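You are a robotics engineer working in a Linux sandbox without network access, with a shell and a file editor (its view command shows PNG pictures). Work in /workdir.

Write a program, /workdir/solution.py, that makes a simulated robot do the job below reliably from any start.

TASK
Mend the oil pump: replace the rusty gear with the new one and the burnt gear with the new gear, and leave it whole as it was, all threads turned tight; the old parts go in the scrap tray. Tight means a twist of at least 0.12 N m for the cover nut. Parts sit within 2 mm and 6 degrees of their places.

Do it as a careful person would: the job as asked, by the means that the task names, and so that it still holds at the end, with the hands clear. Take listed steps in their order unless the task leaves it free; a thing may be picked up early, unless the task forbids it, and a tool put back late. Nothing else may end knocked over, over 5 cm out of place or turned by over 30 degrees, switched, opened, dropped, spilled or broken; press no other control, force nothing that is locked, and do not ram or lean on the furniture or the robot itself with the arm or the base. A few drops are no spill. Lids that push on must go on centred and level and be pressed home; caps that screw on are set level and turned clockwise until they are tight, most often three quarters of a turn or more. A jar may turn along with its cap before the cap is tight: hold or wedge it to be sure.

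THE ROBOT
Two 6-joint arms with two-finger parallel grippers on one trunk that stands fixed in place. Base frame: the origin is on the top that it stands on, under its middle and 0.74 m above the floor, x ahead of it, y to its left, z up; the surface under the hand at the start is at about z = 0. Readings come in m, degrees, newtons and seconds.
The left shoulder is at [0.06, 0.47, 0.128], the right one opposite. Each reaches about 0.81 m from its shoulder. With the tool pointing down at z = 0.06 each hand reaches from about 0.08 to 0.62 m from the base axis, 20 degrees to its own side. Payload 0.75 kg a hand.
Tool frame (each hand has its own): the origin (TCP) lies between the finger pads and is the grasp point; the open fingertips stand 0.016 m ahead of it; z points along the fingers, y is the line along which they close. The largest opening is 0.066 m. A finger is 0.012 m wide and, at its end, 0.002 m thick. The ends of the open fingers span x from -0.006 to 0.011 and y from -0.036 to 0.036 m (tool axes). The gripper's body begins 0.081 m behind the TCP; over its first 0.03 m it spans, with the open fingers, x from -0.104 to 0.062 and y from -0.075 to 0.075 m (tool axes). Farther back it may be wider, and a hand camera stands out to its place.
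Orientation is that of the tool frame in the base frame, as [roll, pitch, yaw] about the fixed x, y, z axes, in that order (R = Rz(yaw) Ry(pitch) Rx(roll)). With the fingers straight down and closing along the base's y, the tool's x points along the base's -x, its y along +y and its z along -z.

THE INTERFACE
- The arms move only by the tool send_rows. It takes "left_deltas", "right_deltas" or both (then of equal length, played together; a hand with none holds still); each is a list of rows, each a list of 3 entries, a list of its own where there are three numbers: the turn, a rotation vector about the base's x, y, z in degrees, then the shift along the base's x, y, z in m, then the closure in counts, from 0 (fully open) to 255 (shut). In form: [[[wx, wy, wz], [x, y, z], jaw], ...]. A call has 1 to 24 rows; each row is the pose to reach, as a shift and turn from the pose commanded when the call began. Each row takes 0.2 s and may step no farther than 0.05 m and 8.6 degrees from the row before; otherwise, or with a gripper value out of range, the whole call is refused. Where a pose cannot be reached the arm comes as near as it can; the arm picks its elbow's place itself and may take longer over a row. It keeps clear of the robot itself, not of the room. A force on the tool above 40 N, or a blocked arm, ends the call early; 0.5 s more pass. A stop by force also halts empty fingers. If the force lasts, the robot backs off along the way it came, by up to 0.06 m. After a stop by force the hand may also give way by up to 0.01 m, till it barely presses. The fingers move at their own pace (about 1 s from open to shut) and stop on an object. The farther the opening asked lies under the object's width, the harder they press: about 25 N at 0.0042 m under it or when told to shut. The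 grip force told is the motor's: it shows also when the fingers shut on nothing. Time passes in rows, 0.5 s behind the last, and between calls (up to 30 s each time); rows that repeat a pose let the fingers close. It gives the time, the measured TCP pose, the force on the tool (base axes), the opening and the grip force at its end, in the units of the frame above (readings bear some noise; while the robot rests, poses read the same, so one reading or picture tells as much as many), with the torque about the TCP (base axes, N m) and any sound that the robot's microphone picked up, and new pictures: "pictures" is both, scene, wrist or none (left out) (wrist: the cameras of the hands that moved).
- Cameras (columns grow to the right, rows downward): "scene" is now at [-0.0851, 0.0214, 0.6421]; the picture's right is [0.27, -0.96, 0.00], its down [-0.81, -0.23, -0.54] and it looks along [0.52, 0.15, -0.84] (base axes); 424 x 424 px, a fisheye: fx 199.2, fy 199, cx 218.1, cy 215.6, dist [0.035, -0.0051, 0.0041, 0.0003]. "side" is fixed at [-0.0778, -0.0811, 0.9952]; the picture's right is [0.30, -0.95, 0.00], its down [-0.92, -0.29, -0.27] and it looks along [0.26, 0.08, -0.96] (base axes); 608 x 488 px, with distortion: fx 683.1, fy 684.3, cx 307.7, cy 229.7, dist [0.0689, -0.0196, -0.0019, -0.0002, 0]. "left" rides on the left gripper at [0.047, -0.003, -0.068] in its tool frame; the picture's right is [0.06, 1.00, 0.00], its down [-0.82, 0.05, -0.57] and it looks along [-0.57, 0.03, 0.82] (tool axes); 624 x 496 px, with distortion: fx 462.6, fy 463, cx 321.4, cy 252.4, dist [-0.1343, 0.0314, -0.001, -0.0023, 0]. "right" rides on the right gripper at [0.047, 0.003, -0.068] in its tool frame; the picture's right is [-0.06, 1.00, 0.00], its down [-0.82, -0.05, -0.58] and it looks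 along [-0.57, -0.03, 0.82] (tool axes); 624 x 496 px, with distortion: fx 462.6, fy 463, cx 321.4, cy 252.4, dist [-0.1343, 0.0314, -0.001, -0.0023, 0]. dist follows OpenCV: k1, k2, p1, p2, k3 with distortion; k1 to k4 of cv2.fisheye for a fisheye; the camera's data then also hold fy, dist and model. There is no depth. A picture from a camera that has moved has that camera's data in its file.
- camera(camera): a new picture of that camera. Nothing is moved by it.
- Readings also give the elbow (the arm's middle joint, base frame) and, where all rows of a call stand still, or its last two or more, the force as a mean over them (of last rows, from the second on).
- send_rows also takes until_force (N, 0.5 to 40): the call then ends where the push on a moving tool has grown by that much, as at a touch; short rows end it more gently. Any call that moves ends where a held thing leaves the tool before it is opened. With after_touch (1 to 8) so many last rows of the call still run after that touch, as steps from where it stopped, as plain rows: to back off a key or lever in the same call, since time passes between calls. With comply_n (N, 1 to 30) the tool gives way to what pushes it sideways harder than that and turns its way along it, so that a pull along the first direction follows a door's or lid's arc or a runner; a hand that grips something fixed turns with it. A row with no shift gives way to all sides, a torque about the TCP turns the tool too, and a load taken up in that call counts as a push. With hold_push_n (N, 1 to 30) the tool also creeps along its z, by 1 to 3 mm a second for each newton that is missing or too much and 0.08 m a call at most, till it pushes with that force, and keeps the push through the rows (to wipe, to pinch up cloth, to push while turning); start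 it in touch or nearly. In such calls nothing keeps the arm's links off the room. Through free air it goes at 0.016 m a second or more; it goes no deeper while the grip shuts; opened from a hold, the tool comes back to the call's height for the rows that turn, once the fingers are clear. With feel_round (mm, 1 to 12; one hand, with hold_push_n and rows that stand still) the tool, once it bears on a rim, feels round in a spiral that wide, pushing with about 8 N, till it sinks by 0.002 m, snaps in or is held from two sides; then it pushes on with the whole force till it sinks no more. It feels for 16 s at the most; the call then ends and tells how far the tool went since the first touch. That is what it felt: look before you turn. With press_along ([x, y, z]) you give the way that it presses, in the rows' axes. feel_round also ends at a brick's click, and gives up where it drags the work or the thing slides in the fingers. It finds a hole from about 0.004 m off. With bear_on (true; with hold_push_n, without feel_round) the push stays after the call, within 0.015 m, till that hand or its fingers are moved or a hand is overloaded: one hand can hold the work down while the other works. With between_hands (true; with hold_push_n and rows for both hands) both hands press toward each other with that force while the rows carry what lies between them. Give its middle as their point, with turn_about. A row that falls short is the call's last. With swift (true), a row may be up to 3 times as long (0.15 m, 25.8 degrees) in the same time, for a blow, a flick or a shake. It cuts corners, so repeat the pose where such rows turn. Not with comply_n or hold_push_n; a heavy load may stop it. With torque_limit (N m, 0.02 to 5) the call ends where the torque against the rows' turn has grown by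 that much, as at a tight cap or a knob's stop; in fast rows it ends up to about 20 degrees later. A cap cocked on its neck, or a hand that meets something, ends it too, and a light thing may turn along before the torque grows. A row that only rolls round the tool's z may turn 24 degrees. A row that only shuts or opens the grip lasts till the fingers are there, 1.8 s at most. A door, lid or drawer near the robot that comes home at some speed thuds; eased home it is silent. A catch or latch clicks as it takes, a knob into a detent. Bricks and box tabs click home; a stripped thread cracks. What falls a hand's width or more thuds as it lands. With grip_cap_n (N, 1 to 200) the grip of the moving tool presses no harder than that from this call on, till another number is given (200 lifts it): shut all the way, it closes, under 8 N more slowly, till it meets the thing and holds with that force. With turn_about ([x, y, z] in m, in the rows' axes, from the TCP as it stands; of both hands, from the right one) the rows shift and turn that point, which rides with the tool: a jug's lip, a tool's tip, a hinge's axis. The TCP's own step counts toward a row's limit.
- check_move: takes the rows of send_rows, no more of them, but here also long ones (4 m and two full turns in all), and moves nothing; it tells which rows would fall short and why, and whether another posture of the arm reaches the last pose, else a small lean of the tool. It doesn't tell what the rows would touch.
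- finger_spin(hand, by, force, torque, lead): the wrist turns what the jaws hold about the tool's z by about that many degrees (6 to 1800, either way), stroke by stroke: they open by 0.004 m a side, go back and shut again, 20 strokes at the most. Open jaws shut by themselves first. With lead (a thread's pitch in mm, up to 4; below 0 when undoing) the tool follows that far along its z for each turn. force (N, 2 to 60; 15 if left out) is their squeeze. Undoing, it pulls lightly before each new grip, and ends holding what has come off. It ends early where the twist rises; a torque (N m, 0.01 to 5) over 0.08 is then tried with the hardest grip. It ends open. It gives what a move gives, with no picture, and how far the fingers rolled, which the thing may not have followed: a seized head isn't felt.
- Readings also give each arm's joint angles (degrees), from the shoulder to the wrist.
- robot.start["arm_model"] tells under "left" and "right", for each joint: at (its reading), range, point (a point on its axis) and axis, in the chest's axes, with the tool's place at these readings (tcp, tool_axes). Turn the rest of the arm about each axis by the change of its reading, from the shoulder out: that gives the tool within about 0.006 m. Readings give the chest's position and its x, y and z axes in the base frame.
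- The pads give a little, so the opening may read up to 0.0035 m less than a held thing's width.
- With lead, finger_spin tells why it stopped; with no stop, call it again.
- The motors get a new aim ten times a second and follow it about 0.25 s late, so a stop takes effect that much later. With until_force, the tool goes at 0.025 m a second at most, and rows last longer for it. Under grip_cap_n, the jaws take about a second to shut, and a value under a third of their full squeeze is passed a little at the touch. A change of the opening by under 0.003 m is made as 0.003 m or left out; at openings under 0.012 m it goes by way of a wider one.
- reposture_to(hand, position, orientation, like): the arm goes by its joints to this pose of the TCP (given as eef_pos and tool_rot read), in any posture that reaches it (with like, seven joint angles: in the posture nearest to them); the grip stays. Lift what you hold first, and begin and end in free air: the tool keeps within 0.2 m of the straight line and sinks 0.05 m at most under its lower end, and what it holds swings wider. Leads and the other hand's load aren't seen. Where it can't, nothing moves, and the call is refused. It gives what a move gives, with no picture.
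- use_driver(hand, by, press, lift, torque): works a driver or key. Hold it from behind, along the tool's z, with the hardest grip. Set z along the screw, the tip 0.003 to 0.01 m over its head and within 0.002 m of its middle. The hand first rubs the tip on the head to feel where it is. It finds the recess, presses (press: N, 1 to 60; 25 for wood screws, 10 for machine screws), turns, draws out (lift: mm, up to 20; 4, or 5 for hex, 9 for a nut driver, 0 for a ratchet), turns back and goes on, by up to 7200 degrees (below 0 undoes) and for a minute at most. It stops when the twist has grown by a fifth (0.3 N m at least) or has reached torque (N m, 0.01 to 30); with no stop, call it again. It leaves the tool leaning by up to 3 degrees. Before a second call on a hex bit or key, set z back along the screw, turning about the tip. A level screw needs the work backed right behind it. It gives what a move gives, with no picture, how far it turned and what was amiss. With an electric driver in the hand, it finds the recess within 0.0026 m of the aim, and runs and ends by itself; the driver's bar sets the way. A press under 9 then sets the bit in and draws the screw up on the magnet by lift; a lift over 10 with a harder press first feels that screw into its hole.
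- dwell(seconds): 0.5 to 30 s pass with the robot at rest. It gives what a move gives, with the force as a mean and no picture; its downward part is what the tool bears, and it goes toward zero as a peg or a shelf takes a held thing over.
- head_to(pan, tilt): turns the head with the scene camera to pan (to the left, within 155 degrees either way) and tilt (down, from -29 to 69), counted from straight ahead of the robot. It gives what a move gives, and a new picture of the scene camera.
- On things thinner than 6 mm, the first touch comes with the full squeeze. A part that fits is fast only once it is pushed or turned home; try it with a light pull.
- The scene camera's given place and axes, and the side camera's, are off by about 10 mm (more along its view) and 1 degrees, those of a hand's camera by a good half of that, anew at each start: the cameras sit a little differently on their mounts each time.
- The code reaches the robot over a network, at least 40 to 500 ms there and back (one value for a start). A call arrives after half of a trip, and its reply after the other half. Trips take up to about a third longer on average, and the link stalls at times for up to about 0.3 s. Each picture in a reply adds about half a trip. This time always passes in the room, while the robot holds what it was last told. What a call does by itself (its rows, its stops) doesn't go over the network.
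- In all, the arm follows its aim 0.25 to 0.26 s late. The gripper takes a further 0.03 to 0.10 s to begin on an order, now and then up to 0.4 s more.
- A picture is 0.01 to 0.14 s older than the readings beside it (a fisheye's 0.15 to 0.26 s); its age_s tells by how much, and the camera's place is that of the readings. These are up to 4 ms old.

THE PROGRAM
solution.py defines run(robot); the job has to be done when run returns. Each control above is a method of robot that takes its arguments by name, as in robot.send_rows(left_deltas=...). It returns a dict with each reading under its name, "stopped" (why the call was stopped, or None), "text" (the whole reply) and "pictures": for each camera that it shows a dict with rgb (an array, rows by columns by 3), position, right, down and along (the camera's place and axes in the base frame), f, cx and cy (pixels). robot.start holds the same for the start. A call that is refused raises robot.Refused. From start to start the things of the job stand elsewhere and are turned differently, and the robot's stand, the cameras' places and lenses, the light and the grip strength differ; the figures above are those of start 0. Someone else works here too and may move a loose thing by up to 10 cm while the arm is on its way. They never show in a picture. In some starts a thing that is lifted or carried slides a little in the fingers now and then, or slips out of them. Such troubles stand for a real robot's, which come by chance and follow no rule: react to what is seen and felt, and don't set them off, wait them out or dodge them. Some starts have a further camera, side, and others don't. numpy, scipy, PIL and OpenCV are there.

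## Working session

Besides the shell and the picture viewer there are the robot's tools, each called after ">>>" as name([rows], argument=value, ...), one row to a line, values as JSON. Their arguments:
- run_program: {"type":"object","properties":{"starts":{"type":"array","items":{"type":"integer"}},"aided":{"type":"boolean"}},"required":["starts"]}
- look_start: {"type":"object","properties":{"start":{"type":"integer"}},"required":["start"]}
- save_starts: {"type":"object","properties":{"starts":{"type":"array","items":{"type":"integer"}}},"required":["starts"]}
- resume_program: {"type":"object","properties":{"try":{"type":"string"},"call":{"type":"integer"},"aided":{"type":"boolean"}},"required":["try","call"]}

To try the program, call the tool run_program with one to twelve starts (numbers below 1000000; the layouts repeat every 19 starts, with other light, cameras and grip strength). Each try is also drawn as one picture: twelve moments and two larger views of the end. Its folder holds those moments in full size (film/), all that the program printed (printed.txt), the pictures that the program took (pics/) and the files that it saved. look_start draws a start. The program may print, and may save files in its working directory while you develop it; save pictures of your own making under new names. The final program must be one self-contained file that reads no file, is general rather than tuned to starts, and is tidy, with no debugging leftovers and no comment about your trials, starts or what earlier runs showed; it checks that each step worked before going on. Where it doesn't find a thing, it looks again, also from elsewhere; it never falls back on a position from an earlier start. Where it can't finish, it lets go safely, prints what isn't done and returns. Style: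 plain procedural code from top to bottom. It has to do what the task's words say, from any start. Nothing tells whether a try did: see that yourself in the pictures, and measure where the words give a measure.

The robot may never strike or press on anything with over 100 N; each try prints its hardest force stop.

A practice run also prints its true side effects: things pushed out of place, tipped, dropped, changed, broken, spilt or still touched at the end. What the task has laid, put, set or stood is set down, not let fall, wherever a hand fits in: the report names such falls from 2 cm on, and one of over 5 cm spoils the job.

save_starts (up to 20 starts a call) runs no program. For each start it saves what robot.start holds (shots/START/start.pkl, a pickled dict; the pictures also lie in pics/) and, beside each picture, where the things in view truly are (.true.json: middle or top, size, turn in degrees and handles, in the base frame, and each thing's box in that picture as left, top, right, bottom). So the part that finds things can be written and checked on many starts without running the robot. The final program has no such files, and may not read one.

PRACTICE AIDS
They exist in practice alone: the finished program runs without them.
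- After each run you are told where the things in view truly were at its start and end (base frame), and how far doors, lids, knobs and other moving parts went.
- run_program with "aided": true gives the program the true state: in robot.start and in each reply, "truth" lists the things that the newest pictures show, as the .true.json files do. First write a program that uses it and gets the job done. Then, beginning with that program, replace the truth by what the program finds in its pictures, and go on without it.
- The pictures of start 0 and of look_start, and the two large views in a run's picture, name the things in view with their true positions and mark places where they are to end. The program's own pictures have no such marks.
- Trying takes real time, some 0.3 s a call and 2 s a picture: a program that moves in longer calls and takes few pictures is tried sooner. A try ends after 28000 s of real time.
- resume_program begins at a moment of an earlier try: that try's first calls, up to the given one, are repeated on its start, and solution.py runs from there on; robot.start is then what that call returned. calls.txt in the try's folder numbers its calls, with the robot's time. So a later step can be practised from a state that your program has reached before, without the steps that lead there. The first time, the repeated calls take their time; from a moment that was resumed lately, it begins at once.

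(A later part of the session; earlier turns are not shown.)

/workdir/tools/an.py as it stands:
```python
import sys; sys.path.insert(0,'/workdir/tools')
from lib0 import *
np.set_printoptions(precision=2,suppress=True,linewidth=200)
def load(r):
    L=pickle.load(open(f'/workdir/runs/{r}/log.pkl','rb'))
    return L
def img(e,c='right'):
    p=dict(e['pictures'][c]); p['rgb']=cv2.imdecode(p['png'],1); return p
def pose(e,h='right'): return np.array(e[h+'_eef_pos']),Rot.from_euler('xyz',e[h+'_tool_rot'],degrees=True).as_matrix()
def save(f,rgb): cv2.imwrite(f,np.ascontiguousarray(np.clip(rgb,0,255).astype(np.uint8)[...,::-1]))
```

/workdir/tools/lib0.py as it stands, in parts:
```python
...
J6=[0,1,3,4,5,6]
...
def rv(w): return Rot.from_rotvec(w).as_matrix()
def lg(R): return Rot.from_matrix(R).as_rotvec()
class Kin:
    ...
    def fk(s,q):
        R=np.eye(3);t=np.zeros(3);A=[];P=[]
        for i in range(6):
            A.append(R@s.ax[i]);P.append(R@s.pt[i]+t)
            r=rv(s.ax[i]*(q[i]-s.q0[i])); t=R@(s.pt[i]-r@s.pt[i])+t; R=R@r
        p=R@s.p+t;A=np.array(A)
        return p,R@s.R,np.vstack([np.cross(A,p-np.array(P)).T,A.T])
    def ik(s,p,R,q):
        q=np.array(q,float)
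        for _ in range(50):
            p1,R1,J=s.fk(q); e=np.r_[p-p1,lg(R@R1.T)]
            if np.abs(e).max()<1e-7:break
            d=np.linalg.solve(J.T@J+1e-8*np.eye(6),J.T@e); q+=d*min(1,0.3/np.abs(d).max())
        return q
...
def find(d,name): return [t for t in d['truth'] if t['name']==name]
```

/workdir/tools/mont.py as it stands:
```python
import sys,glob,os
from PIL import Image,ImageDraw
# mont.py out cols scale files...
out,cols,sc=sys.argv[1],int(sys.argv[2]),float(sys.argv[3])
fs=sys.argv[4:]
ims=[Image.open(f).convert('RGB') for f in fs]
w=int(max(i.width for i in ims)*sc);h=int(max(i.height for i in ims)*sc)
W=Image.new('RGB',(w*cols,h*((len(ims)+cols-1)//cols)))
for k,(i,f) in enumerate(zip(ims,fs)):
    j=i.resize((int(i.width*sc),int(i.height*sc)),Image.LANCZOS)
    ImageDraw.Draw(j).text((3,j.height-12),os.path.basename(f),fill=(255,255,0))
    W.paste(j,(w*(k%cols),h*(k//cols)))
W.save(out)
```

```bash
cd /workdir; python - <<'E'
import sys; sys.path.insert(0,'tools')
from an import *
for r in ['004_start2']:
    L=load(r);K=Kin(L[0],'right')
    D={}
    for e in L[3:]:
        q=K.ik(*pose(e),np.radians(e['right_joint angles'])[J6])
        if e['tag']=='home': q0=e['cq']
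        if e['tag'][:1]=='j' and e['tag']!='jaw':
            j=int(e['tag'][1])
            D.setdefault(j,[]).append(np.degrees(q-q0))
    for j in (0,2,4,5):
        print('joint',j)
        for row in np.array(D[j]).T: print(' '.join('%5.2f'%v for v in row))
    print(L[-1]['text'])
E
```

```text
joint 0
 0.07  0.08  0.14  0.20  0.44  0.51  0.51  0.53  0.43  0.29  0.13  0.04 -0.07 -0.19 -0.30 -0.42 -0.46 -0.46 -0.47 -0.46 -0.46 -0.40 -0.34 -0.16
 0.36  0.44  0.43  0.42  0.49  0.51  0.51  0.51  0.52  0.51  0.56  0.53  0.58  0.57  0.55  0.61  0.58  0.58  0.56  0.56  0.56  0.55  0.63  0.66
 0.35  0.27  0.30  0.32  0.30  0.29  0.31  0.32  0.30  0.33  0.31  0.38  0.26  0.32  0.35  0.26  0.32  0.32  0.37  0.39  0.40  0.44  0.33  0.35
 0.00 -0.03 -0.03 -0.03  0.04  0.01  0.01  0.01  0.00  0.00  0.10  0.10  0.10  0.10  0.10  0.10 -0.12 -0.12 -0.09 -0.09 -0.09 -0.09  0.01 -0.03
-0.08  0.02 -0.00 -0.01  0.06  0.15  0.13  0.13  0.13  0.11  0.11  0.07  0.14  0.10  0.08  0.10  0.12  0.12 -0.01 -0.03 -0.05 -0.07 -0.01  0.04
-0.43 -0.32 -0.16 -0.10 -0.07 -0.09 -0.09 -0.08 -0.18 -0.32 -0.29 -0.28 -0.29 -0.31 -0.32 -0.24  0.06  0.06  0.04  0.05  0.05  0.11 -0.14 -0.15
joint 2
 0.01  0.03  0.05  0.05  0.01  0.01  0.03  0.04  0.01  0.04  0.05 -0.00  0.00  0.00  0.02  0.01  0.02  0.03  0.02  0.01  0.02  0.00  0.04  0.01
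 0.67  0.69  0.72  0.71  0.67  0.61  0.68  0.65  0.72  0.72  0.76  0.72  0.73  0.74  0.81  0.78  0.70  0.83  0.82  0.79  0.76  0.77  0.72  0.74
 0.48  0.49  0.84  0.89  1.47  1.59  1.50  1.54  1.30  0.85  0.71  0.45  0.27  0.13 -0.23 -0.21 -0.67 -1.03 -0.84 -0.80 -0.39 -0.10  0.27  0.27
 0.10  0.10  0.04  0.04  0.07  0.07  0.08 -0.06 -0.03 -0.06  0.04 -0.06  0.01 -0.06 -0.12 -0.09 -0.06 -0.03 -0.16 -0.10 -0.06 -0.06 -0.03  0.07
-0.17 -0.20 -0.07 -0.12 -0.12 -0.17  0.16 -0.10 -0.02  0.21  0.34  0.29  0.26  0.28  0.12  0.03  0.16  0.30 -0.13 -0.02 -0.18 -0.17 -0.26 -0.25
-0.21 -0.19 -0.16 -0.16 -0.21 -0.21 -0.20 -0.26 -0.30 -0.26 -0.06 -0.20 -0.20 -0.19 -0.16 -0.18 -0.17 -0.16 -0.15 -0.17 -0.17 -0.19 -0.16 -0.20
joint 4
-0.00  0.02  0.02  0.02 -0.00 -0.00  0.01 -0.02  0.00 -0.01  0.01  0.02  0.01 -0.00  0.01  0.06  0.04  0.04  0.05  0.03  0.03  0.03  0.04  0.02
 0.78  0.84  0.82  0.82  0.81  0.81  0.79  0.79  0.80  0.82  0.76  0.78  0.79  0.79  0.77  0.79  0.78  0.79  0.81  0.81  0.81  0.76  0.81  0.86
 0.43  0.30  0.33  0.33  0.37  0.37  0.42  0.43  0.42  0.38  0.48  0.45  0.43  0.43  0.43  0.41  0.42  0.38  0.35  0.35  0.35  0.40  0.33  0.33
-0.09 -0.08 -0.08 -0.02 -0.05 -0.05 -0.05  0.11 -0.02 -0.02 -0.09 -0.09  0.10  0.00 -0.03 -0.13 -0.13 -0.13 -0.13 -0.06 -0.06 -0.09 -0.13 -0.06
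 0.03  0.73  0.71  1.16  1.54  1.54  1.51  1.35  1.09  1.11  0.31  0.32 -0.24 -0.27 -0.79 -0.81 -1.45 -1.42 -1.41 -1.28 -1.28 -0.88 -0.76 -0.37
-0.09 -0.07 -0.07 -0.09 -0.11 -0.11 -0.10 -0.16 -0.11 -0.12 -0.08 -0.07 -0.22 -0.20 -0.19 -0.12 -0.14 -0.14 -0.13 -0.16 -0.16 -0.16 -0.14 -0.17
joint 5
 0.02  0.05  0.02  0.01  0.03  0.03  0.03  0.02  0.06  0.06  0.03  0.03  0.05 -0.01 -0.01  0.00  0.01  0.01  0.03  0.02 -0.03 -0.03 -0.01 -0.00
 0.83  0.82  0.83  0.82  0.75  0.75  0.75  0.79  0.77  0.77  0.78  0.76  0.76  0.78  0.76  0.76  0.76  0.74  0.80  0.74  0.80  0.81  0.81  0.79
 0.37  0.39  0.37  0.42  0.47  0.47  0.47  0.39  0.42  0.42  0.40  0.43  0.44  0.46  0.50  0.52  0.52  0.55  0.45  0.55  0.40  0.35  0.36  0.37
-0.06 -0.05  0.05  0.05  0.06  0.06  0.06 -0.07 -0.07 -0.07  0.02  0.01  0.00  0.09  0.09  0.08  0.08  0.07  0.04 -0.15 -0.02 -0.02 -0.04  0.00
-0.38 -0.39 -0.35 -0.38 -0.37 -0.37 -0.37 -0.26 -0.27 -0.27 -0.23 -0.24 -0.25 -0.26 -0.27 -0.29 -0.29 -0.30 -0.17 -0.28  0.07  0.10  0.19  0.11
 0.03  0.35  0.50  0.80  1.32  1.52  1.52  1.43  1.07  1.07  0.63  0.23 -0.26 -0.73 -0.73 -1.11 -1.51 -1.91 -1.88 -1.36 -1.14 -1.13 -0.81 -0.31
t: 169.7
left_eef_pos: [0.299, 0.3502, 0.3056]
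left_tool_rot: [-179.4, 0.1, -179.9]
left_ft_force: [0.0, 0.9, -0.4]
left_moment: [0.02, -0.05, 0.01]
left_finger_gap: 0.066
left_grip_force: 0.1
left_joint angles: [26.3, -15.9, 0.0, 91.9, 0.5, 103.7, 26.5]
left_elbow: [0.038, 0.4811, 0.4333]
right_eef_pos: [0.2054, -0.0219, 0.1226]
right_tool_rot: [-178.8, -0.4, -179.7]
right_ft_force: [0.4, -0.1, 1.6]
right_moment: [-0.16, 0.09, 0.01]
right_finger_gap: 0.066
right_grip_force: 0.1
right_joint angles: [72.0, 24.9, 0.0, 75.3, 0.1, 81.1, 71.7]
right_elbow: [0.1158, -0.2989, 0.375]
right joints allow a turn about the tool's z of: [100.0, -240.0]
chest position: [0.0001, 0.0, 0.1281]
chest axes: [[1.0, 0.0, 0.0], [0.0, 1.0, 0.0], [0.0, 0.0, 1.0]]
head pan, tilt: [-7.5, 51.3]
```

```bash
cd /workdir; cat > tools/lm.py <<'E'
import sys; sys.path.insert(0,'/workdir/tools')
from an import *
# lm.py run cols scale idx|tag ...
r,cols,sc=sys.argv[1],int(sys.argv[2]),float(sys.argv[3])
L=load(r); sel=[]
for a in sys.argv[4:]:
    if a.isdigit(): sel.append(int(a))
    elif ':' in a: sel+=[i for i in range(*map(int,a.split(':'))) if i<len(L) and L[i]['pictures']]
    else: sel+=[i for i,e in enumerate(L) if e['tag']==a and e['pictures']]
T=[]
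for i in sel:
    for c in L[i]['pictures']:
        im=cv2.resize(img(L[i],c)['rgb'],None,fx=sc,fy=sc,interpolation=cv2.INTER_AREA if sc<1 else cv2.INTER_CUBIC)
        cv2.putText(im,f"{i} {L[i]['tag']}",(3,im.shape[0]-5),0,0.45,(255,255,0),1); T.append(im)
h=max(t.shape[0] for t in T);w=max(t.shape[1] for t in T)
W=np.zeros((h*((len(T)+cols-1)//cols),w*cols,3),np.uint8)
for k,t in enumerate(T): W[h*(k//cols):h*(k//cols)+t.shape[0],w*(k%cols):w*(k%cols)+t.shape[1]]=t
save('/workdir/tmp/a.png',W)
E
python tools/lm.py 004_start5 6 0.5 orbit
```

```text
(no output)
```

View /workdir/tmp/a.png

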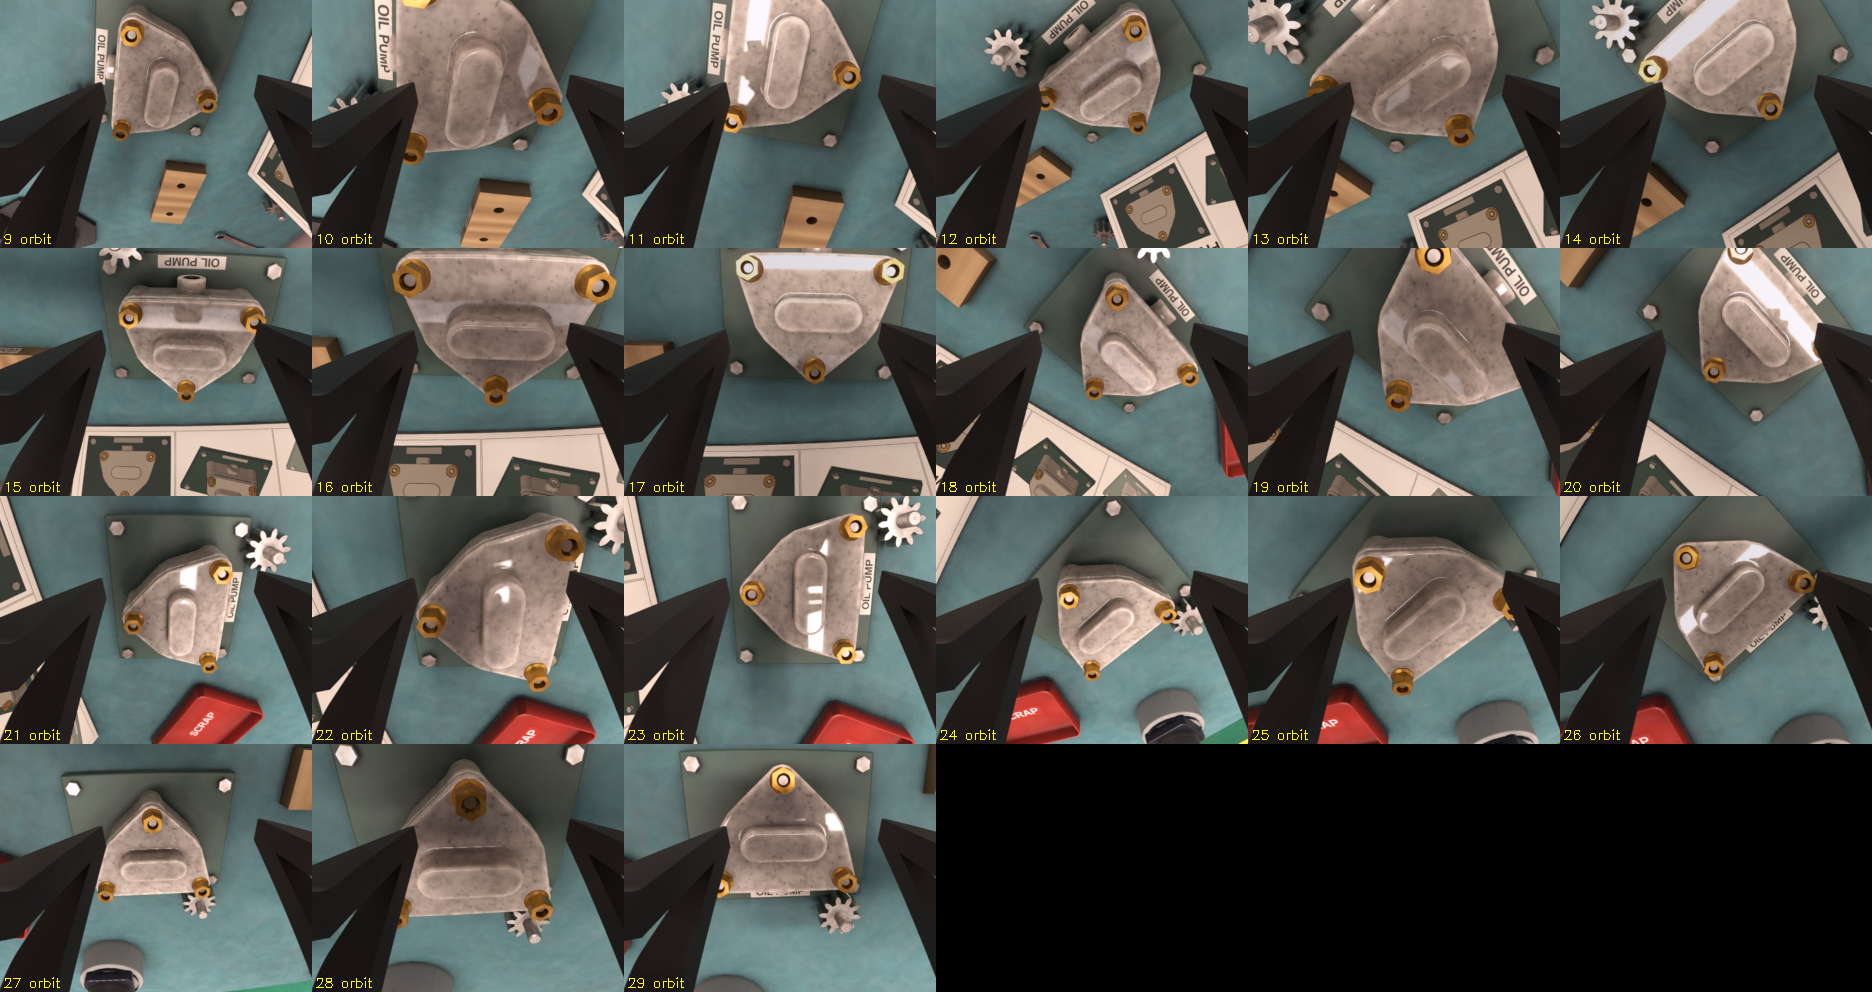

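```bash
cd /workdir; cat >> tools/an.py <<'E'
def campose(p):
    R=np.array([p['right'],p['down'],p['along']]).T
    return np.array(p['position']),Rot.from_matrix(R).as_matrix()
def proj(p,Pc):
    x=Pc[...,0]/Pc[...,2];y=Pc[...,1]/Pc[...,2];r=x*x+y*y;k1,k2,p1,p2,k3=p['dist']
    g=1+r*(k1+r*(k2+r*k3))
    return np.stack([p['f']*(x*g+2*p1*x*y+p2*(r+2*x*x))+p['cx'],p['fy']*(y*g+p1*(r+2*y*y)+2*p2*x*y)+p['cy']],-1)
def unproj(p,uv):
    K=np.array([[p['f'],0,p['cx']],[0,p['fy'],p['cy']],[0,0,1.]])
    xy=cv2.undistortPointsIter(np.array(uv,float).reshape(-1,1,2),K,np.array(p['dist']),None,None,(3,30,1e-9)).reshape(-1,2)
    return np.c_[xy,np.ones(len(xy))]
def ortho(p,t,R,z,x0,x1,y0,y1,res):
    X,Y=np.meshgrid(np.arange(x1,x0,-res),np.arange(y1,y0,-res),indexing='ij')
    Pc=(np.stack([X,Y,np.full_like(X,z)],-1)-t)@R
    uv=proj(p,Pc).astype(np.float32)
    bad=(Pc[...,2]<0.01)|(np.hypot(Pc[...,0],Pc[...,1])>1.15*Pc[...,2]); uv[bad]=-10
    return cv2.remap(p['rgb'],uv[...,0],uv[...,1],cv2.INTER_CUBIC)
E
cat > tools/sfm.py <<'E'
import sys; sys.path.insert(0,'/workdir/tools')
from an import *
from scipy.optimize import least_squares
import itertools
NUT=np.array([[-.036,.047,.064],[-.036,-.047,.064],[.036,0,.064]])
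def brass(rgb):
    f=cv2.GaussianBlur(rgb,(0,0),1).astype(float)+5
    m=((f[...,2]<0.55*f[...,0])&(f[...,1]>0.52*f[...,0])&(f[...,0]>50)).astype(np.uint8)
    m=cv2.morphologyEx(m,cv2.MORPH_CLOSE,np.ones((5,5)))
    out=[]
    for c in cv2.findContours(m,cv2.RETR_EXTERNAL,cv2.CHAIN_APPROX_NONE)[0]:
        h=cv2.convexHull(c);a=cv2.contourArea(h)
        if 500<a<6000:
            M=cv2.moments(h);out.append([M['m10']/M['m00'],M['m01']/M['m00']])
    return np.array(out).reshape(-1,2)
if __name__=='__main__':
  for r in ['004_start2','004_start5']:
    L=load(r); c=np.array(find(L[0],'pump cover')[0]['centre'])*[1,1,0]
    T=[]
    for i in (9,12,15,18,21,23,24,26,27,29):
        p=img(L[i]);t,R=campose(p);t=t-c
        b=brass(p['rgb']);pr=proj(p,(NUT-t)@R)
        if len(b)<3: continue
        k=[np.argmin(np.linalg.norm(b-x,axis=1)) for x in pr]
        if len(set(k))<3: continue
        f=lambda x: np.r_[(proj(p,(NUT-t-x[:3])@(rv(x[3:])@R))-b[k]).ravel(),x[3:]*10]
        x=least_squares(f,np.zeros(6)).x
        print(r,i,x[:3]*1000,np.degrees(x[3:]))
        T.append(ortho(p,t+x[:3],rv(x[3:])@R,0.008,-.1,.1,-.1,.1,0.0005))
    save(f'tmp/o{r}.png',np.hstack(T[:4]))
E
python tools/sfm.py; python tools/mont.py tmp/a.png 1 1 tmp/o004_start2.png tmp/o004_start5.png
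```

```text
004_start2 9 [  4.79 -12.9    9.91] [ 2.73  5.   -0.18]
004_start2 12 [ 7.08 -7.62 10.78] [ 2.01  4.44 -0.89]
004_start2 15 [ 6.09 -3.01  8.25] [ 2.4   3.61 -1.41]
004_start2 18 [2.12 5.52 8.72] [ 1.79  3.64 -1.85]
004_start2 21 [-2.18  8.38  6.36] [ 2.09  3.77 -1.77]
004_start2 23 [29.47 34.02  6.58] [-8.1  13.76 -0.32]
004_start2 24 [-5.73  0.72  2.81] [ 3.83  3.99 -1.4 ]
004_start2 26 [-9.73 -1.54 -0.48] [ 3.06  3.22 -1.1 ]
004_start2 27 [-7.32 -5.89  5.36] [ 3.85  3.77 -0.85]
004_start5 9 [-6.39 -5.9   6.2 ] [-2.21 -0.49  3.48]
004_start5 12 [  0.6  -16.96  11.95] [-0.45  0.36  3.66]
004_start5 15 [  5.04 -15.21   6.95] [-1.76 -0.8   3.73]
004_start5 18 [13.73 -8.86 10.18] [-2.82 -0.27  3.77]
004_start5 21 [15.65 -1.27  9.72] [-2.67 -0.08  3.69]
004_start5 23 [10.8  -1.29 10.5 ] [-1.96 -0.96  3.09]
004_start5 24 [12.31  6.48  6.58] [-2.53  0.34  3.79]
004_start5 26 [ 5.49  6.76 11.03] [-2.73 -1.92  2.99]
004_start5 27 [2.46 7.53 6.61] [-2.31 -0.32  3.42]
004_start5 29 [6.82 6.   8.83] [-1.9   0.32  1.96]
```

View /workdir/tmp/a.png

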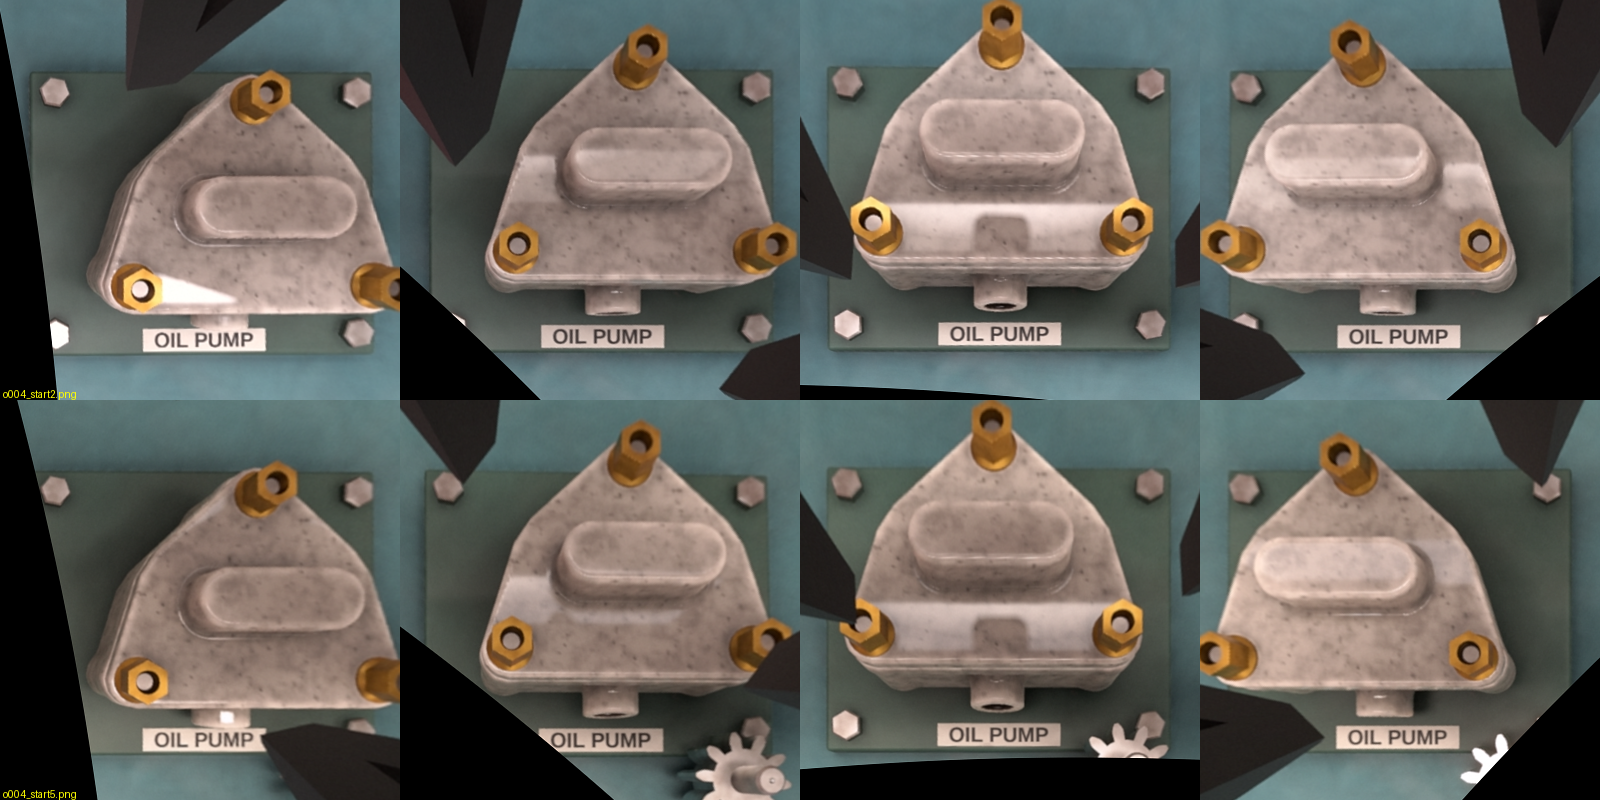

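```bash
cd /workdir; cat > tools/vis0.py <<'E'
def unit(v): return v/np.linalg.norm(v,axis=-1,keepdims=True)
def circle(c,r,z,n=24,a0=0.):
    a=a0+np.arange(n)*2*np.pi/n
    return np.c_[c[0]+r*np.cos(a),c[1]+r*np.sin(a),np.full(n,z)]
def rect(c,hx,hy,z): return np.array([[c[0]+a*hx,c[1]+b*hy,z] for a,b in ((1,1),(-1,1),(-1,-1),(1,-1))])
def along(poly,n,closed=True,trim=0.1):
    a=poly if closed else poly[:-1]; b=np.roll(poly,-1,0) if closed else poly[1:]
    n=np.broadcast_to(n,len(a)); P=[];T=[]
    for u,v,k in zip(a,b,n):
        s=trim+(1-2*trim)*(np.arange(k)+.5)/k
        P.append(u+s[:,None]*(v-u));T.append(np.tile(unit(v-u),(k,1)))
    return np.vstack(P),np.vstack(T)
def channels(rgb):
    f=cv2.GaussianBlur(rgb.astype(np.float32),(0,0),0.7)
    r,g,b=cv2.split(f)
    return {'r':r,'b':b,'y':(r-b)/(r+b+20)*200+100,'v':(r+g+b)/3}
def sample(im,uv):
    return cv2.remap(im,uv[...,0].astype(np.float32),uv[...,1].astype(np.float32),cv2.INTER_LINEAR,borderMode=cv2.BORDER_REPLICATE)
def fingers_mask(rgb):
    m=(cv2.GaussianBlur(rgb,(0,0),1.5).astype(int))
    m=((m.max(2)<75)&(m[...,0]>0.88*m[...,1])).astype(np.uint8)
    m=cv2.morphologyEx(m,cv2.MORPH_OPEN,np.ones((9,9)))
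    n,l,st,_=cv2.connectedComponentsWithStats(m)
    m=np.isin(l,[i for i in range(1,n) if st[i,4]>8000]).astype(np.uint8)
    return cv2.dilate(m,np.ones((15,15)))
def hullmask(m,p,t,R,P,grow=0):
    Pc=(P-t)@R; Pc[:,2]=np.maximum(Pc[:,2],0.6*np.hypot(Pc[:,0],Pc[:,1]))
    h=cv2.convexHull(proj(p,Pc).astype(np.int32)); cv2.fillConvexPoly(m,h,1)
    if grow: cv2.polylines(m,[h],True,1,2*grow)
    return m
def search(p,ch,t,R,P,T,pol,rng):
    Pc=(P-t)@R; uv=proj(p,Pc); d=unit(proj(p,(P+1e-4*T-t)@R)-uv)
    n=np.c_[-d[:,1],d[:,0]]
    s=np.arange(-rng-2,rng+2.01,.5)
    q=uv[:,None]+s[None,:,None]*n[:,None]
    I=sum(sample(ch,q+k*d[:,None]) for k in (-1.5,0,1.5))/3
    g=(I[:,:-4]-I[:,4:]); lev=(I[:,:-4]+I[:,4:])/2
    g=g*pol if pol else np.abs(g)
    s=s[2:-2]
    peak=(g[:,1:-1]>=g[:,:-2])&(g[:,1:-1]>g[:,2:])
    sc=np.where(peak,np.maximum(g[:,1:-1],0)**0.7*np.exp(-.5*(s[1:-1]/(0.8*rng))**2),0)
    k=sc.argmax(1)+1;i=np.arange(len(P))
    a,b,c=g[i,k-1],g[i,k],g[i,k+1]
    off=s[k]+.25*(a-c)/np.minimum(a-2*b+c,-1e-6)
    return uv+off[:,None]*n,n,np.where(sc.max(1)>0,b/(lev[i,k]+15),0)
def inview(p,t,R,P,mask):
    Pc=(P-t)@R; uv=proj(p,Pc); h,w=mask.shape
    ok=(Pc[:,2]>0.02)&(np.hypot(Pc[:,0],Pc[:,1])<1.1*Pc[:,2])&(uv[:,0]>4)&(uv[:,0]<w-5)&(uv[:,1]>4)&(uv[:,1]<h-5)
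    ok[ok]=mask[uv[ok,1].round().astype(int),uv[ok,0].round().astype(int)]==0
    return ok
E
cat > tools/o2.py <<'E'
import sys; sys.path.insert(0,'/workdir/tools')
from sfm import *
L=load('004_start2'); c=np.array(find(L[0],'pump cover')[0]['centre'])*[1,1,0]
T=[]
for i,z,box,res in ((15,0.056,(-.06,.06,-.07,.07),0.0002),(27,0.012,(0.025,0.085,-.095,-.025),0.0001)):
        p=img(L[i]);t,R=campose(p);t=t-c
        b=brass(p['rgb']);pr=proj(p,(NUT-t)@R)
        k=[np.argmin(np.linalg.norm(b-x,axis=1)) for x in pr]
        f=lambda x: np.r_[(proj(p,(NUT-t-x[:3])@(rv(x[3:])@R))-b[k]).ravel(),x[3:]*10]
        x=least_squares(f,np.zeros(6)).x
        T.append(ortho(p,t+x[:3]+[0.006,0,0],rv(x[3:])@R,z,*box,res)[:600,:700])
save('tmp/a.png',np.hstack(T))
E
python tools/o2.py
```

```text
(no output)
```

View /workdir/tmp/a.png

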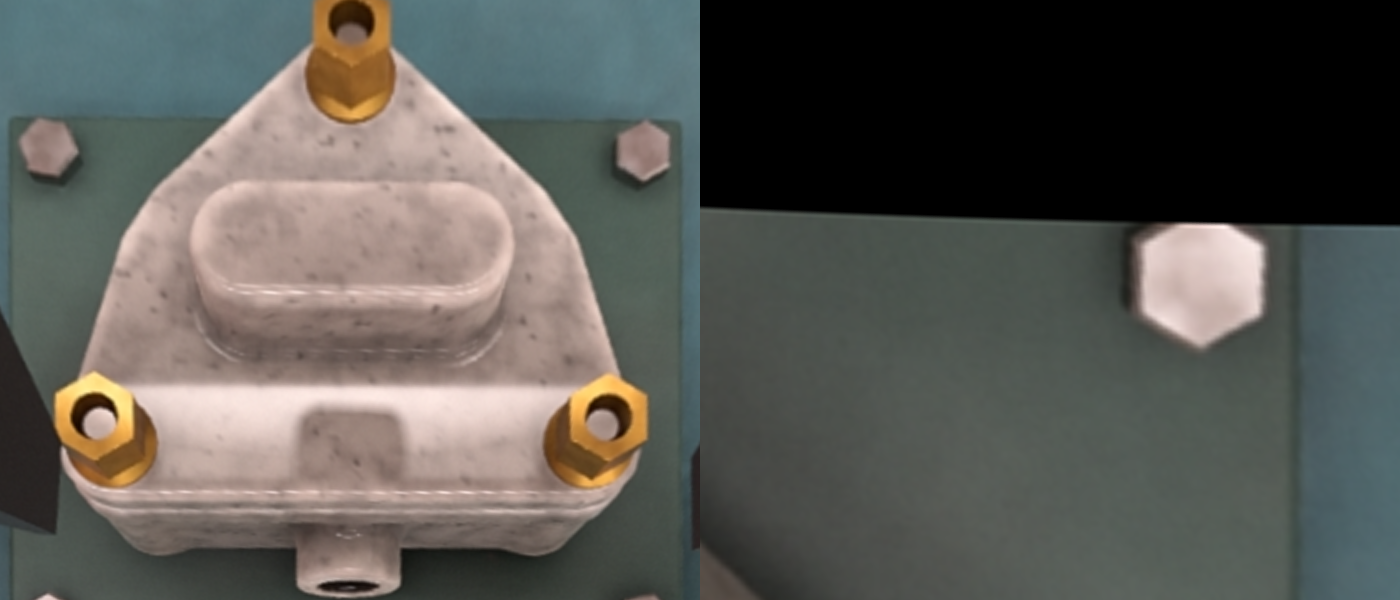

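```bash
cd /workdir; cat > tools/ba.py <<'E'
import sys; sys.path.insert(0,'/workdir/tools')
from sfm import *
exec(open('/workdir/tools/vis0.py').read())
M0=dict(phx=70,phy=85,pz=8,lx=-61.5,lhx=5.7,lhy=30.5,ly=0,bx=60,by=75,bz=12,br=7.3,b0=-15,b1=0,b2=20,b3=0,c1x=21.6,c1y=39,c2x=12,c2y=45.6,cr=11,cf=-41,nr=7.5,nh=3.6,px=0,nz=69,sx=42)
def model(m,t):
    m={k:v/1000 for k,v in m.items()}
    S=np.array([[-.03,.047],[-.03,-.047],[m['sx'],0]])
    G=[]
    P,T=along(rect((m['px'],0),m['phx'],m['phy'],m['pz']),24); far=np.einsum('ij,ij->i',np.cross(T,[0,0,1]),t-P)<0
    G.append(('plate',P,T,'b',-1,far,0))
    P,T=along(rect((m['lx'],m['ly']),m['lhx'],m['lhy'],m['pz']),[4,14,4,14]); G.append(('label',P,T,'r',1,np.ones(len(P),bool),0))
    for k,(a,b) in enumerate(((1,1),(1,-1),(-1,1),(-1,-1))):
        P,T=along(circle((m['px']+a*m['bx'],b*m['by']),m['br'],m['bz'],6,np.radians(1000*m['b%d'%k])),3)
        far=np.einsum('ij,ij->i',np.cross(T,[0,0,1]),t-P)<0
        G.append(('bolt',P,T,'r',1,np.ones(len(P),bool),0))
    def tang(p,c,r,sg):
        d=p-c;L=np.linalg.norm(d);a=np.arctan2(d[1],d[0])+sg*np.arccos(r/L);return c+r*np.array([np.cos(a),np.sin(a)])
    c1=np.array([m['c1x'],m['c1y']]);c2=np.array([m['c2x'],m['c2y']])
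    half=np.array([tang(c1,S[2],m['cr'],-1),c1,c2,tang(c2,S[0],m['cr'],1),[m['cf'],.047]])
    poly=np.c_[np.vstack([half,(half*[1,-1])[::-1]]),np.full(10,.056)]
    P,T=along(poly,[10,3,10,1,20,1,10,3,10,1]); far=np.einsum('ij,ij->i',np.cross(T,[0,0,1]),unit(t-P))<-0.1
    far[[23,44,68]]=False
    G.append(('cover',P,T,'r',1,far,1))
    for s in S:
        P,T=along(circle(s,m['nr'],m['nz'],6),3);far=np.einsum('ij,ij->i',np.cross(T,[0,0,1]),t-P)<0
        G.append(('nut',P,T,'y',1,far,2))
        P,T=along(circle(s,m['nh'],m['nz'],16),1);G.append(('hole',circle(s,m['nh'],m['nz'],16,np.pi/16),T,'v',-1,np.ones(16,bool),2))
    return G,poly,S
def measure(p,t,R,m,rng):
    G,poly,S=model(m,t); fm=p['fm']
    m1=fm.copy()
    for s in S: hullmask(m1,p,t,R,np.vstack([circle(s,.009,.056,12),circle(s,.008,.069,12)]),4)
    m0=m1.copy(); hullmask(m0,p,t,R,np.vstack([poly,poly*[1,1,.15]]),8); hullmask(m0,p,t,R,np.vstack([rect((-.045,0),.008,.012,z) for z in (.015,.04)]),4)
    hullmask(m1,p,t,R,np.vstack([rect((0,0),.012,.03,z) for z in (.056,.073)]),4)
    out=[]
    for gi,(name,P,T,c,pol,vis,lev) in enumerate(G):
        ok=np.flatnonzero(vis&inview(p,t,R,P,(m0,m1,fm)[lev]))
        if not len(ok): continue
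        q,n,w=search(p,p['ch'][c],t,R,P[ok],T[ok],pol,rng)
        k=w>0.05
        out.append((gi,ok[k],q[k],n[k],name))
    return out
def resid(p,t,R,m,obs):
    G=model(m,t)[0]
    return np.concatenate([np.einsum('ij,ij->i',proj(p,(G[gi][1][ok]-t)@R)-q,n) for gi,ok,q,n,_ in obs])
def fitpose(p,t,R,m,rngs=(14,10,6,4,3)):
    for rng in rngs:
        obs=measure(p,t,R,m,rng); G=model(m,t)[0]
        P=np.vstack([G[gi][1][ok] for gi,ok,*_ in obs]);q=np.vstack([o[2] for o in obs]);n=np.vstack([o[3] for o in obs])
        f=lambda x:np.einsum('ij,ij->i',proj(p,(P-t-x[:3]/1000)@(rv(x[3:]/100)@R))-q,n)
        s=least_squares(f,np.zeros(6),loss='cauchy',f_scale=rng/5)
        t=t+s.x[:3]/1000;R=rv(s.x[3:]/100)@R
    return t,R,obs,np.mean(np.abs(s.fun)<1),len(q)
def prep(e):
    p=img(e);p['ch']=channels(p['rgb']);p['fm']=fingers_mask(p['rgb']);return p
def draw(p,t,R,m,obs,sc=2):
    im=cv2.resize(p['rgb'],None,fx=sc,fy=sc,interpolation=cv2.INTER_CUBIC);G=model(m,t)[0]
    for gi,ok,q,n,_ in obs:
        u=proj(p,(G[gi][1][ok]-t)@R)
        for a,b in zip(u,q):
            cv2.circle(im,tuple(((b+.5)*sc-.5).round().astype(int)),2,(255,0,0),-1);cv2.circle(im,tuple(((a+.5)*sc-.5).round().astype(int)),1,(0,255,0),-1)
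    return im
def kinpose(K,q,x,nom):
    pt,Rt,_=K.fk(q+x[:6])
    tc=nom[0]+x[6:9];Rc=rv(x[9:12])@nom[1]
    return pt+Rt@tc+x[12:15],Rt@Rc
if __name__=='__main__':
    V=[]
    for r in ['004_start2','004_start5']:
        L=load(r); c=np.array(find(L[0],'pump cover')[0]['centre'])*[1,1,0]-[.006,0,0];K=Kin(L[0],'right')
        def getq(e): return K.ik(*pose(e),np.radians(e['right_joint angles'])[J6])
        pt,Rt=pose(L[0]);t,R=campose(L[0]['pictures']['right']);nom=(Rt.T@(t-pt),Rt.T@R)
        D=[]
        for i in (9,12,15,18,21,24,27):
            p=img(L[i]);t,R=campose(p);t=t-c;N=NUT+[.006,0,0]
            b=brass(p['rgb']);pr=proj(p,(N-t)@R);k=[np.argmin(np.linalg.norm(b-x,axis=1)) for x in pr]
            D.append((p,getq(L[i]),b[k]))
        def f(x):
            o=[]
            for p,q,b in D:
                t,R=kinpose(K,q,x,nom);o.append((proj(p,(N+c-t)@R)-b).ravel())
            return np.r_[np.concatenate(o),x[:6]/.03,x[6:9]/.005,x[9:12]/.01,x[12:]/.01]
        x=least_squares(f,np.zeros(15),loss='soft_l1').x
        print(np.degrees(x[:6]),x[6:9]*1000,np.degrees(x[9:12]),x[12:]*1000)
        for i,e in enumerate(L):
            if i and e['pictures']:
                p=prep(e);q=getq(e);t,R=kinpose(K,q,x,nom)
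                t1,R1,obs,g,n=fitpose(p,t-c,R,M0)
                if e['tag']=='orbit' and g<.7: print(r,i,(t1+c-t)*1000,np.degrees(lg(R1@R.T)),'%.2f'%g,n)
                V.append(dict(run=r,i=i,t=t1,R=R1,q=q,g=g,tag=e['tag'],c=c))
                if r=='004_start5' and i in(15,22): save(f'tmp/d{i}.png',draw(p,t1,R1,M0,obs,1.5))
    pickle.dump(V,open('tmp/V.pkl','wb'))
E
time python tools/ba.py; python tools/mont.py tmp/a.png 2 1 tmp/d15.png tmp/d22.png
```

```text
[-1.07 -0.41  0.02  4.98 -0.75  0.04] [-8.77  1.5  -0.33] [ 0.39 -0.25 -0.01] [ 0.96 -5.7   2.77]
004_start2 9 [-1.45  2.31 -1.6 ] [-0.19 -0.52  0.07] 0.53 226
004_start2 10 [-0.74  2.03 -2.88] [-0.44 -0.27  0.1 ] 0.54 134
004_start2 11 [-1.63  2.73 -2.64] [-0.88 -0.55  0.2 ] 0.64 149
004_start2 12 [-1.74  2.96 -5.36] [-0.85 -0.6  -0.09] 0.70 209
004_start2 13 [-1.51  2.68 -4.02] [-0.97 -0.63 -0.22] 0.56 111
004_start2 14 [-1.05 -2.92  0.1 ] [ 0.75 -0.83 -0.19] 0.65 175
004_start2 15 [-3.73  1.06 -4.91] [-0.2  -1.06 -0.08] 0.54 233
004_start2 16 [-1.47  0.79 -5.29] [-0.61 -0.78 -0.16] 0.50 125
004_start2 17 [ 3.31 -1.6  -0.28] [ 0.48  0.63 -0.29] 0.61 216
004_start2 18 [-2.33 -2.01 -5.07] [ 0.54 -0.77 -0.04] 0.62 183
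004_start2 19 [-1.58 -2.82 -4.17] [ 0.59 -0.72  0.05] 0.60 114
004_start2 20 [-4.05 -2.13 -4.19] [ 0.65 -1.31 -0.17] 0.55 173
004_start2 21 [-1.52 -2.92 -3.41] [ 0.62 -0.37 -0.14] 0.56 209
004_start2 22 [-1.47 -3.06 -3.27] [ 0.56 -0.44 -0.37] 0.55 146
004_start2 23 [-1.25 -2.8  -3.68] [ 0.79 -0.31 -0.14] 0.62 169
004_start2 24 [ 3.92 -1.44 -5.37] [ 0.44  1.4  -0.12] 0.56 134
004_start2 25 [ 3.4  -0.31 -1.76] [-0.27  0.85  0.23] 0.58 113
004_start2 26 [ 1.84  1.33 -2.9 ] [-0.32  0.57  0.24] 0.48 197
004_start2 27 [ 2.75  0.92 -1.97] [-0.32  0.39 -0.02] 0.60 173
004_start2 28 [ 1.87 -1.45 -6.01] [0.6  1.4  0.01] 0.54 105
004_start2 29 [ 1.47 -3.32 -1.85] [ 0.93  0.4  -0.44] 0.58 132
[ 0.67 -0.06 -0.81 -1.53  2.86 -2.6 ] [ 0.23 -7.44 -1.5 ] [ 0.16  0.23 -0.12] [8.03 0.53 1.51]
004_start5 9 [-3.85  2.12 -3.16] [-0.43 -1.06  0.31] 0.62 175
004_start5 10 [-4.66  1.28 -4.94] [-0.76 -1.39  0.63] 0.56 98
004_start5 11 [-2.99  3.35 -3.98] [-1.42 -0.96  0.13] 0.68 109
004_start5 12 [-1.98  2.23 -5.71] [-0.64 -0.82 -0.11] 0.59 171
004_start5 13 [-0.98  0.86 -3.71] [-0.48 -0.34 -0.17] 0.59 114
004_start5 14 [-1.84  3.14 -3.66] [-1.19 -1.   -0.19] 0.54 120
004_start5 15 [-2.88 -0.67 -5.11] [ 0.24 -0.88  0.05] 0.54 198
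004_start5 16 [-2.19 -2.46 -4.09] [ 0.38 -0.61  0.19] 0.60 97
004_start5 18 [-0.74 -2.75 -5.26] [ 0.81 -0.26  0.07] 0.64 185
004_start5 19 [-1.16 -2.94 -4.1 ] [ 0.57 -0.38  0.21] 0.61 114
004_start5 20 [ 0.2   0.35 -1.13] [ 0.09 -0.44 -0.21] 0.64 162
004_start5 21 [ 0.28 -0.23  0.95] [-0.45 -0.2   0.33] 0.54 201
004_start5 22 [ 0.38 -1.94 -3.2 ] [0.19 0.11 0.04] 0.61 138
004_start5 23 [-0.18  4.61 -1.33] [-0.95 -0.16  0.02] 0.55 238
004_start5 24 [ 4.19  1.18 -6.02] [-0.29  1.52 -0.1 ] 0.63 143
004_start5 25 [ 4.6   0.71 -4.23] [-0.3   1.68  0.04] 0.62 108
004_start5 26 [-0.44  0.08 -3.98] [0.17 0.24 0.15] 0.62 140
004_start5 27 [ 0.68 -0.03 -0.78] [-0.12 -0.32 -0.24] 0.45 170
004_start5 28 [ 0.81 -0.03 -4.66] [-0.2   0.71  0.08] 0.62 112
004_start5 29 [-0.44 -0.45 -4.1 ] [-0.01  0.42  0.26] 0.67 174
real	0m12.093s
user	0m12.258s
sys	0m0.192s
```

View /workdir/tmp/a.png

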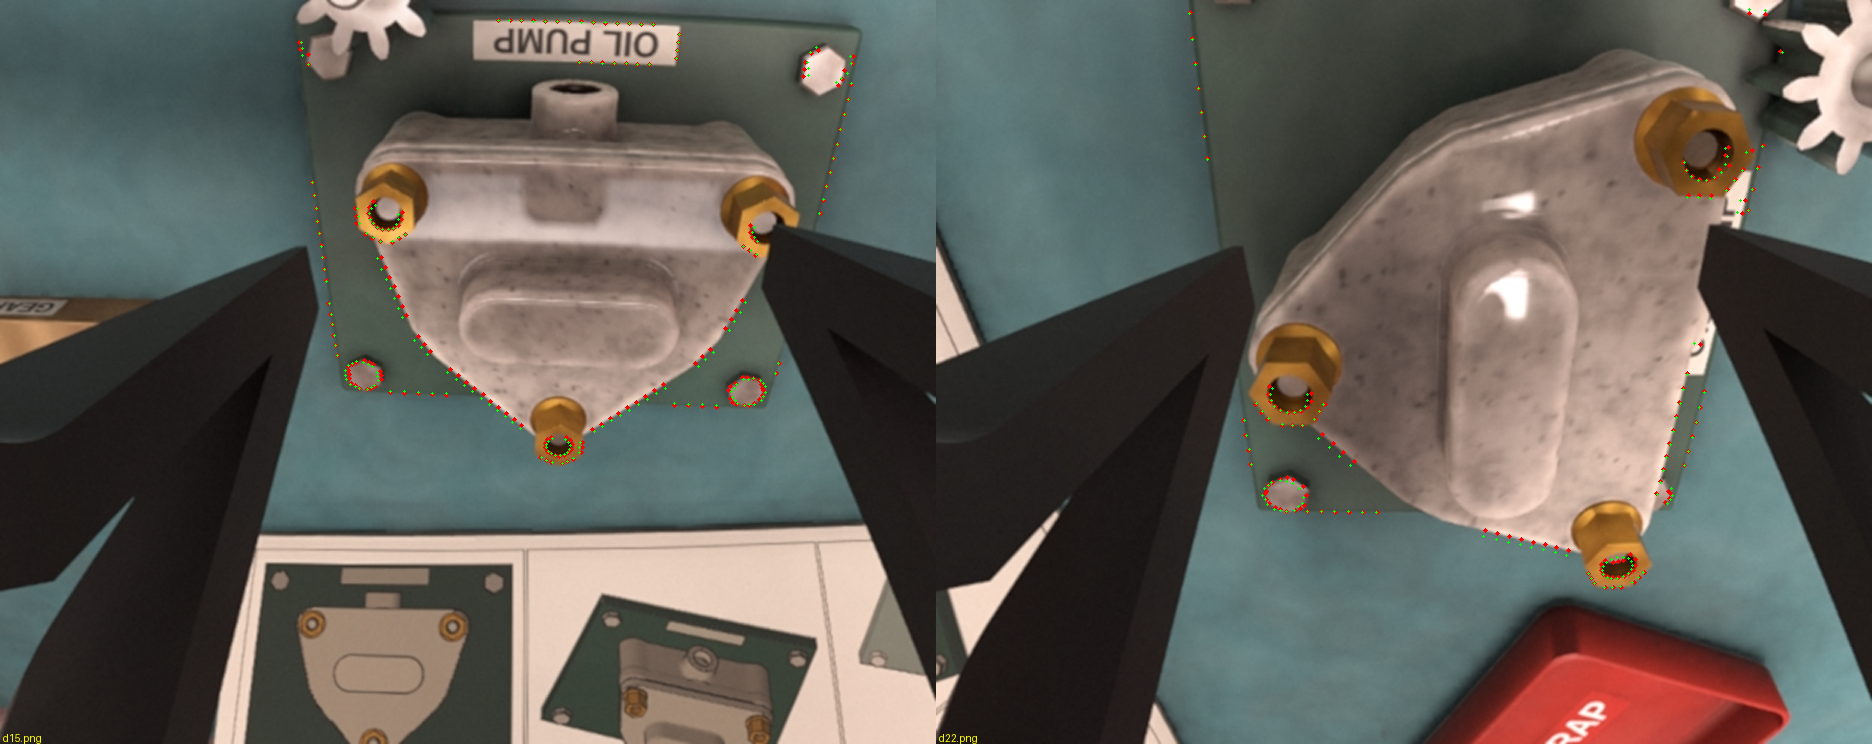

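```bash
cd /workdir; sed -i 's/m=((m.max(2)<75)&(m\[...,0\]>0.88\*m\[...,1\]))/m=((m.max(2)<70)\&(m[...,0]>0.88*m[...,1])\&(m[...,2]>0.9*m[...,1]))/' tools/vis0.py; cat > tools/ba2.py <<'E'
import sys; sys.path.insert(0,'/workdir/tools')
from ba import *
def bundle(V,m,keys,rngs,resid,measure):
    for rng in rngs:
      for v in V: v['obs']=measure(v['p'],v['t'],v['R'],m,rng)
      for it in range(3):
        H=np.eye(len(keys))*.02;b=np.zeros(len(keys));st=[];allr=[]
        for v in V:
            p,t,R,obs=v['p'],v['t'],v['R'],v['obs']
            r=resid(p,t,R,m,obs);w=1/(1+(r/(rng/5))**2);allr.append(r)
            A=np.array([resid(p,t+d[:3]*1e-5,rv(d[3:]*1e-4)@R,m,obs)-r for d in np.eye(6)]).T*100
            B=np.array([resid(p,t,R,{**m,k:m[k]+.01},obs)-r for k in keys]).T*100
            Ai=np.linalg.inv(A.T@(A*w[:,None])+1e-3*np.eye(6));AB=A.T@(B*w[:,None]);Ar=A.T@(r*w)
            H+=B.T@(B*w[:,None])-AB.T@Ai@AB;b+=B.T@(r*w)-AB.T@Ai@Ar;st.append((Ai,AB,Ar))
        d=-np.linalg.solve(H,b)
        for k,x in zip(keys,d):m[k]+=x
        for v,(Ai,AB,Ar) in zip(V,st):
            x=-Ai@(Ar+AB@d);v['t']=v['t']+x[:3]*1e-3;v['R']=rv(x[3:]*1e-2)@v['R']
      r=np.concatenate(allr);print(rng,np.median(np.abs(r)),np.mean(np.abs(r)<1))
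    print({k:round(float(x),2) for k,x in m.items()}); print(dict(zip(keys,np.sqrt(np.diag(np.linalg.inv(H))).round(2).tolist())))
if __name__=='__main__':
    VV=pickle.load(open('tmp/V.pkl','rb'));LL={r:load(r) for r in ['004_start2','004_start5']}
    V=[v for v in VV if v['tag'] in('orbit','home')]
    for v in V:v['p']=prep(LL[v['run']][v['i']])
    m=dict(M0)
    bundle(V,m,[k for k in m if k not in('sx','nz')],(6,5,4,3,3),resid,measure)
    for v in V: 
        if v['run']=='004_start5' and v['i'] in(15,22): save(f'tmp/d{v["i"]}.png',draw(v['p'],v['t'],v['R'],m,v['obs'],1.5))
    for v in VV:
        p=prep(LL[v['run']][v['i']]);v['t'],v['R'],_,v['g'],v['n']=fitpose(p,v['t'],v['R'],m,(6,4,3));v.pop('p',0);v.pop('obs',0)
    pickle.dump((VV,m),open('tmp/V2.pkl','wb'))
E
time python tools/ba2.py
```

```text
6 0.25314945337853634 0.8987864077669903
5 0.23160939474014156 0.9397210430563978
4 0.2317596473974425 0.9463503649635037
3 0.22283439582230885 0.9492020952612986
3 0.21619356902546571 0.9522417153996101
{'phx': 69.57, 'phy': 84.57, 'pz': 9.63, 'lx': -61.96, 'lhx': 5.68, 'lhy': 30.16, 'ly': 0.01, 'bx': 57.92, 'by': 72.94, 'bz': 14.83, 'br': 7.13, 'b0': -39.27, 'b1': -1.2, 'b2': 1.26, 'b3': -19.13, 'c1x': 20.61, 'c1y': 38.4, 'c2x': 11.21, 'c2y': 44.62, 'cr': 10.42, 'cf': -40.79, 'nr': 8.27, 'nh': 4.27, 'px': 0.0, 'nz': 69.0, 'sx': 42.0}
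{'phx': 0.05, 'phy': 0.06, 'pz': 0.11, 'lx': 0.05, 'lhx': 0.03, 'lhy': 0.05, 'ly': 0.05, 'bx': 0.04, 'by': 0.05, 'bz': 0.1, 'br': 0.02, 'b0': 0.99, 'b1': 0.98, 'b2': 1.78, 'b3': 1.2, 'c1x': 0.27, 'c1y': 0.27, 'c2x': 0.32, 'c2y': 0.13, 'cr': 0.04, 'cf': 0.03, 'nr': 0.02, 'nh': 0.01, 'px': 0.04}
real	0m55.738s
user	0m55.836s
sys	0m0.320s
```

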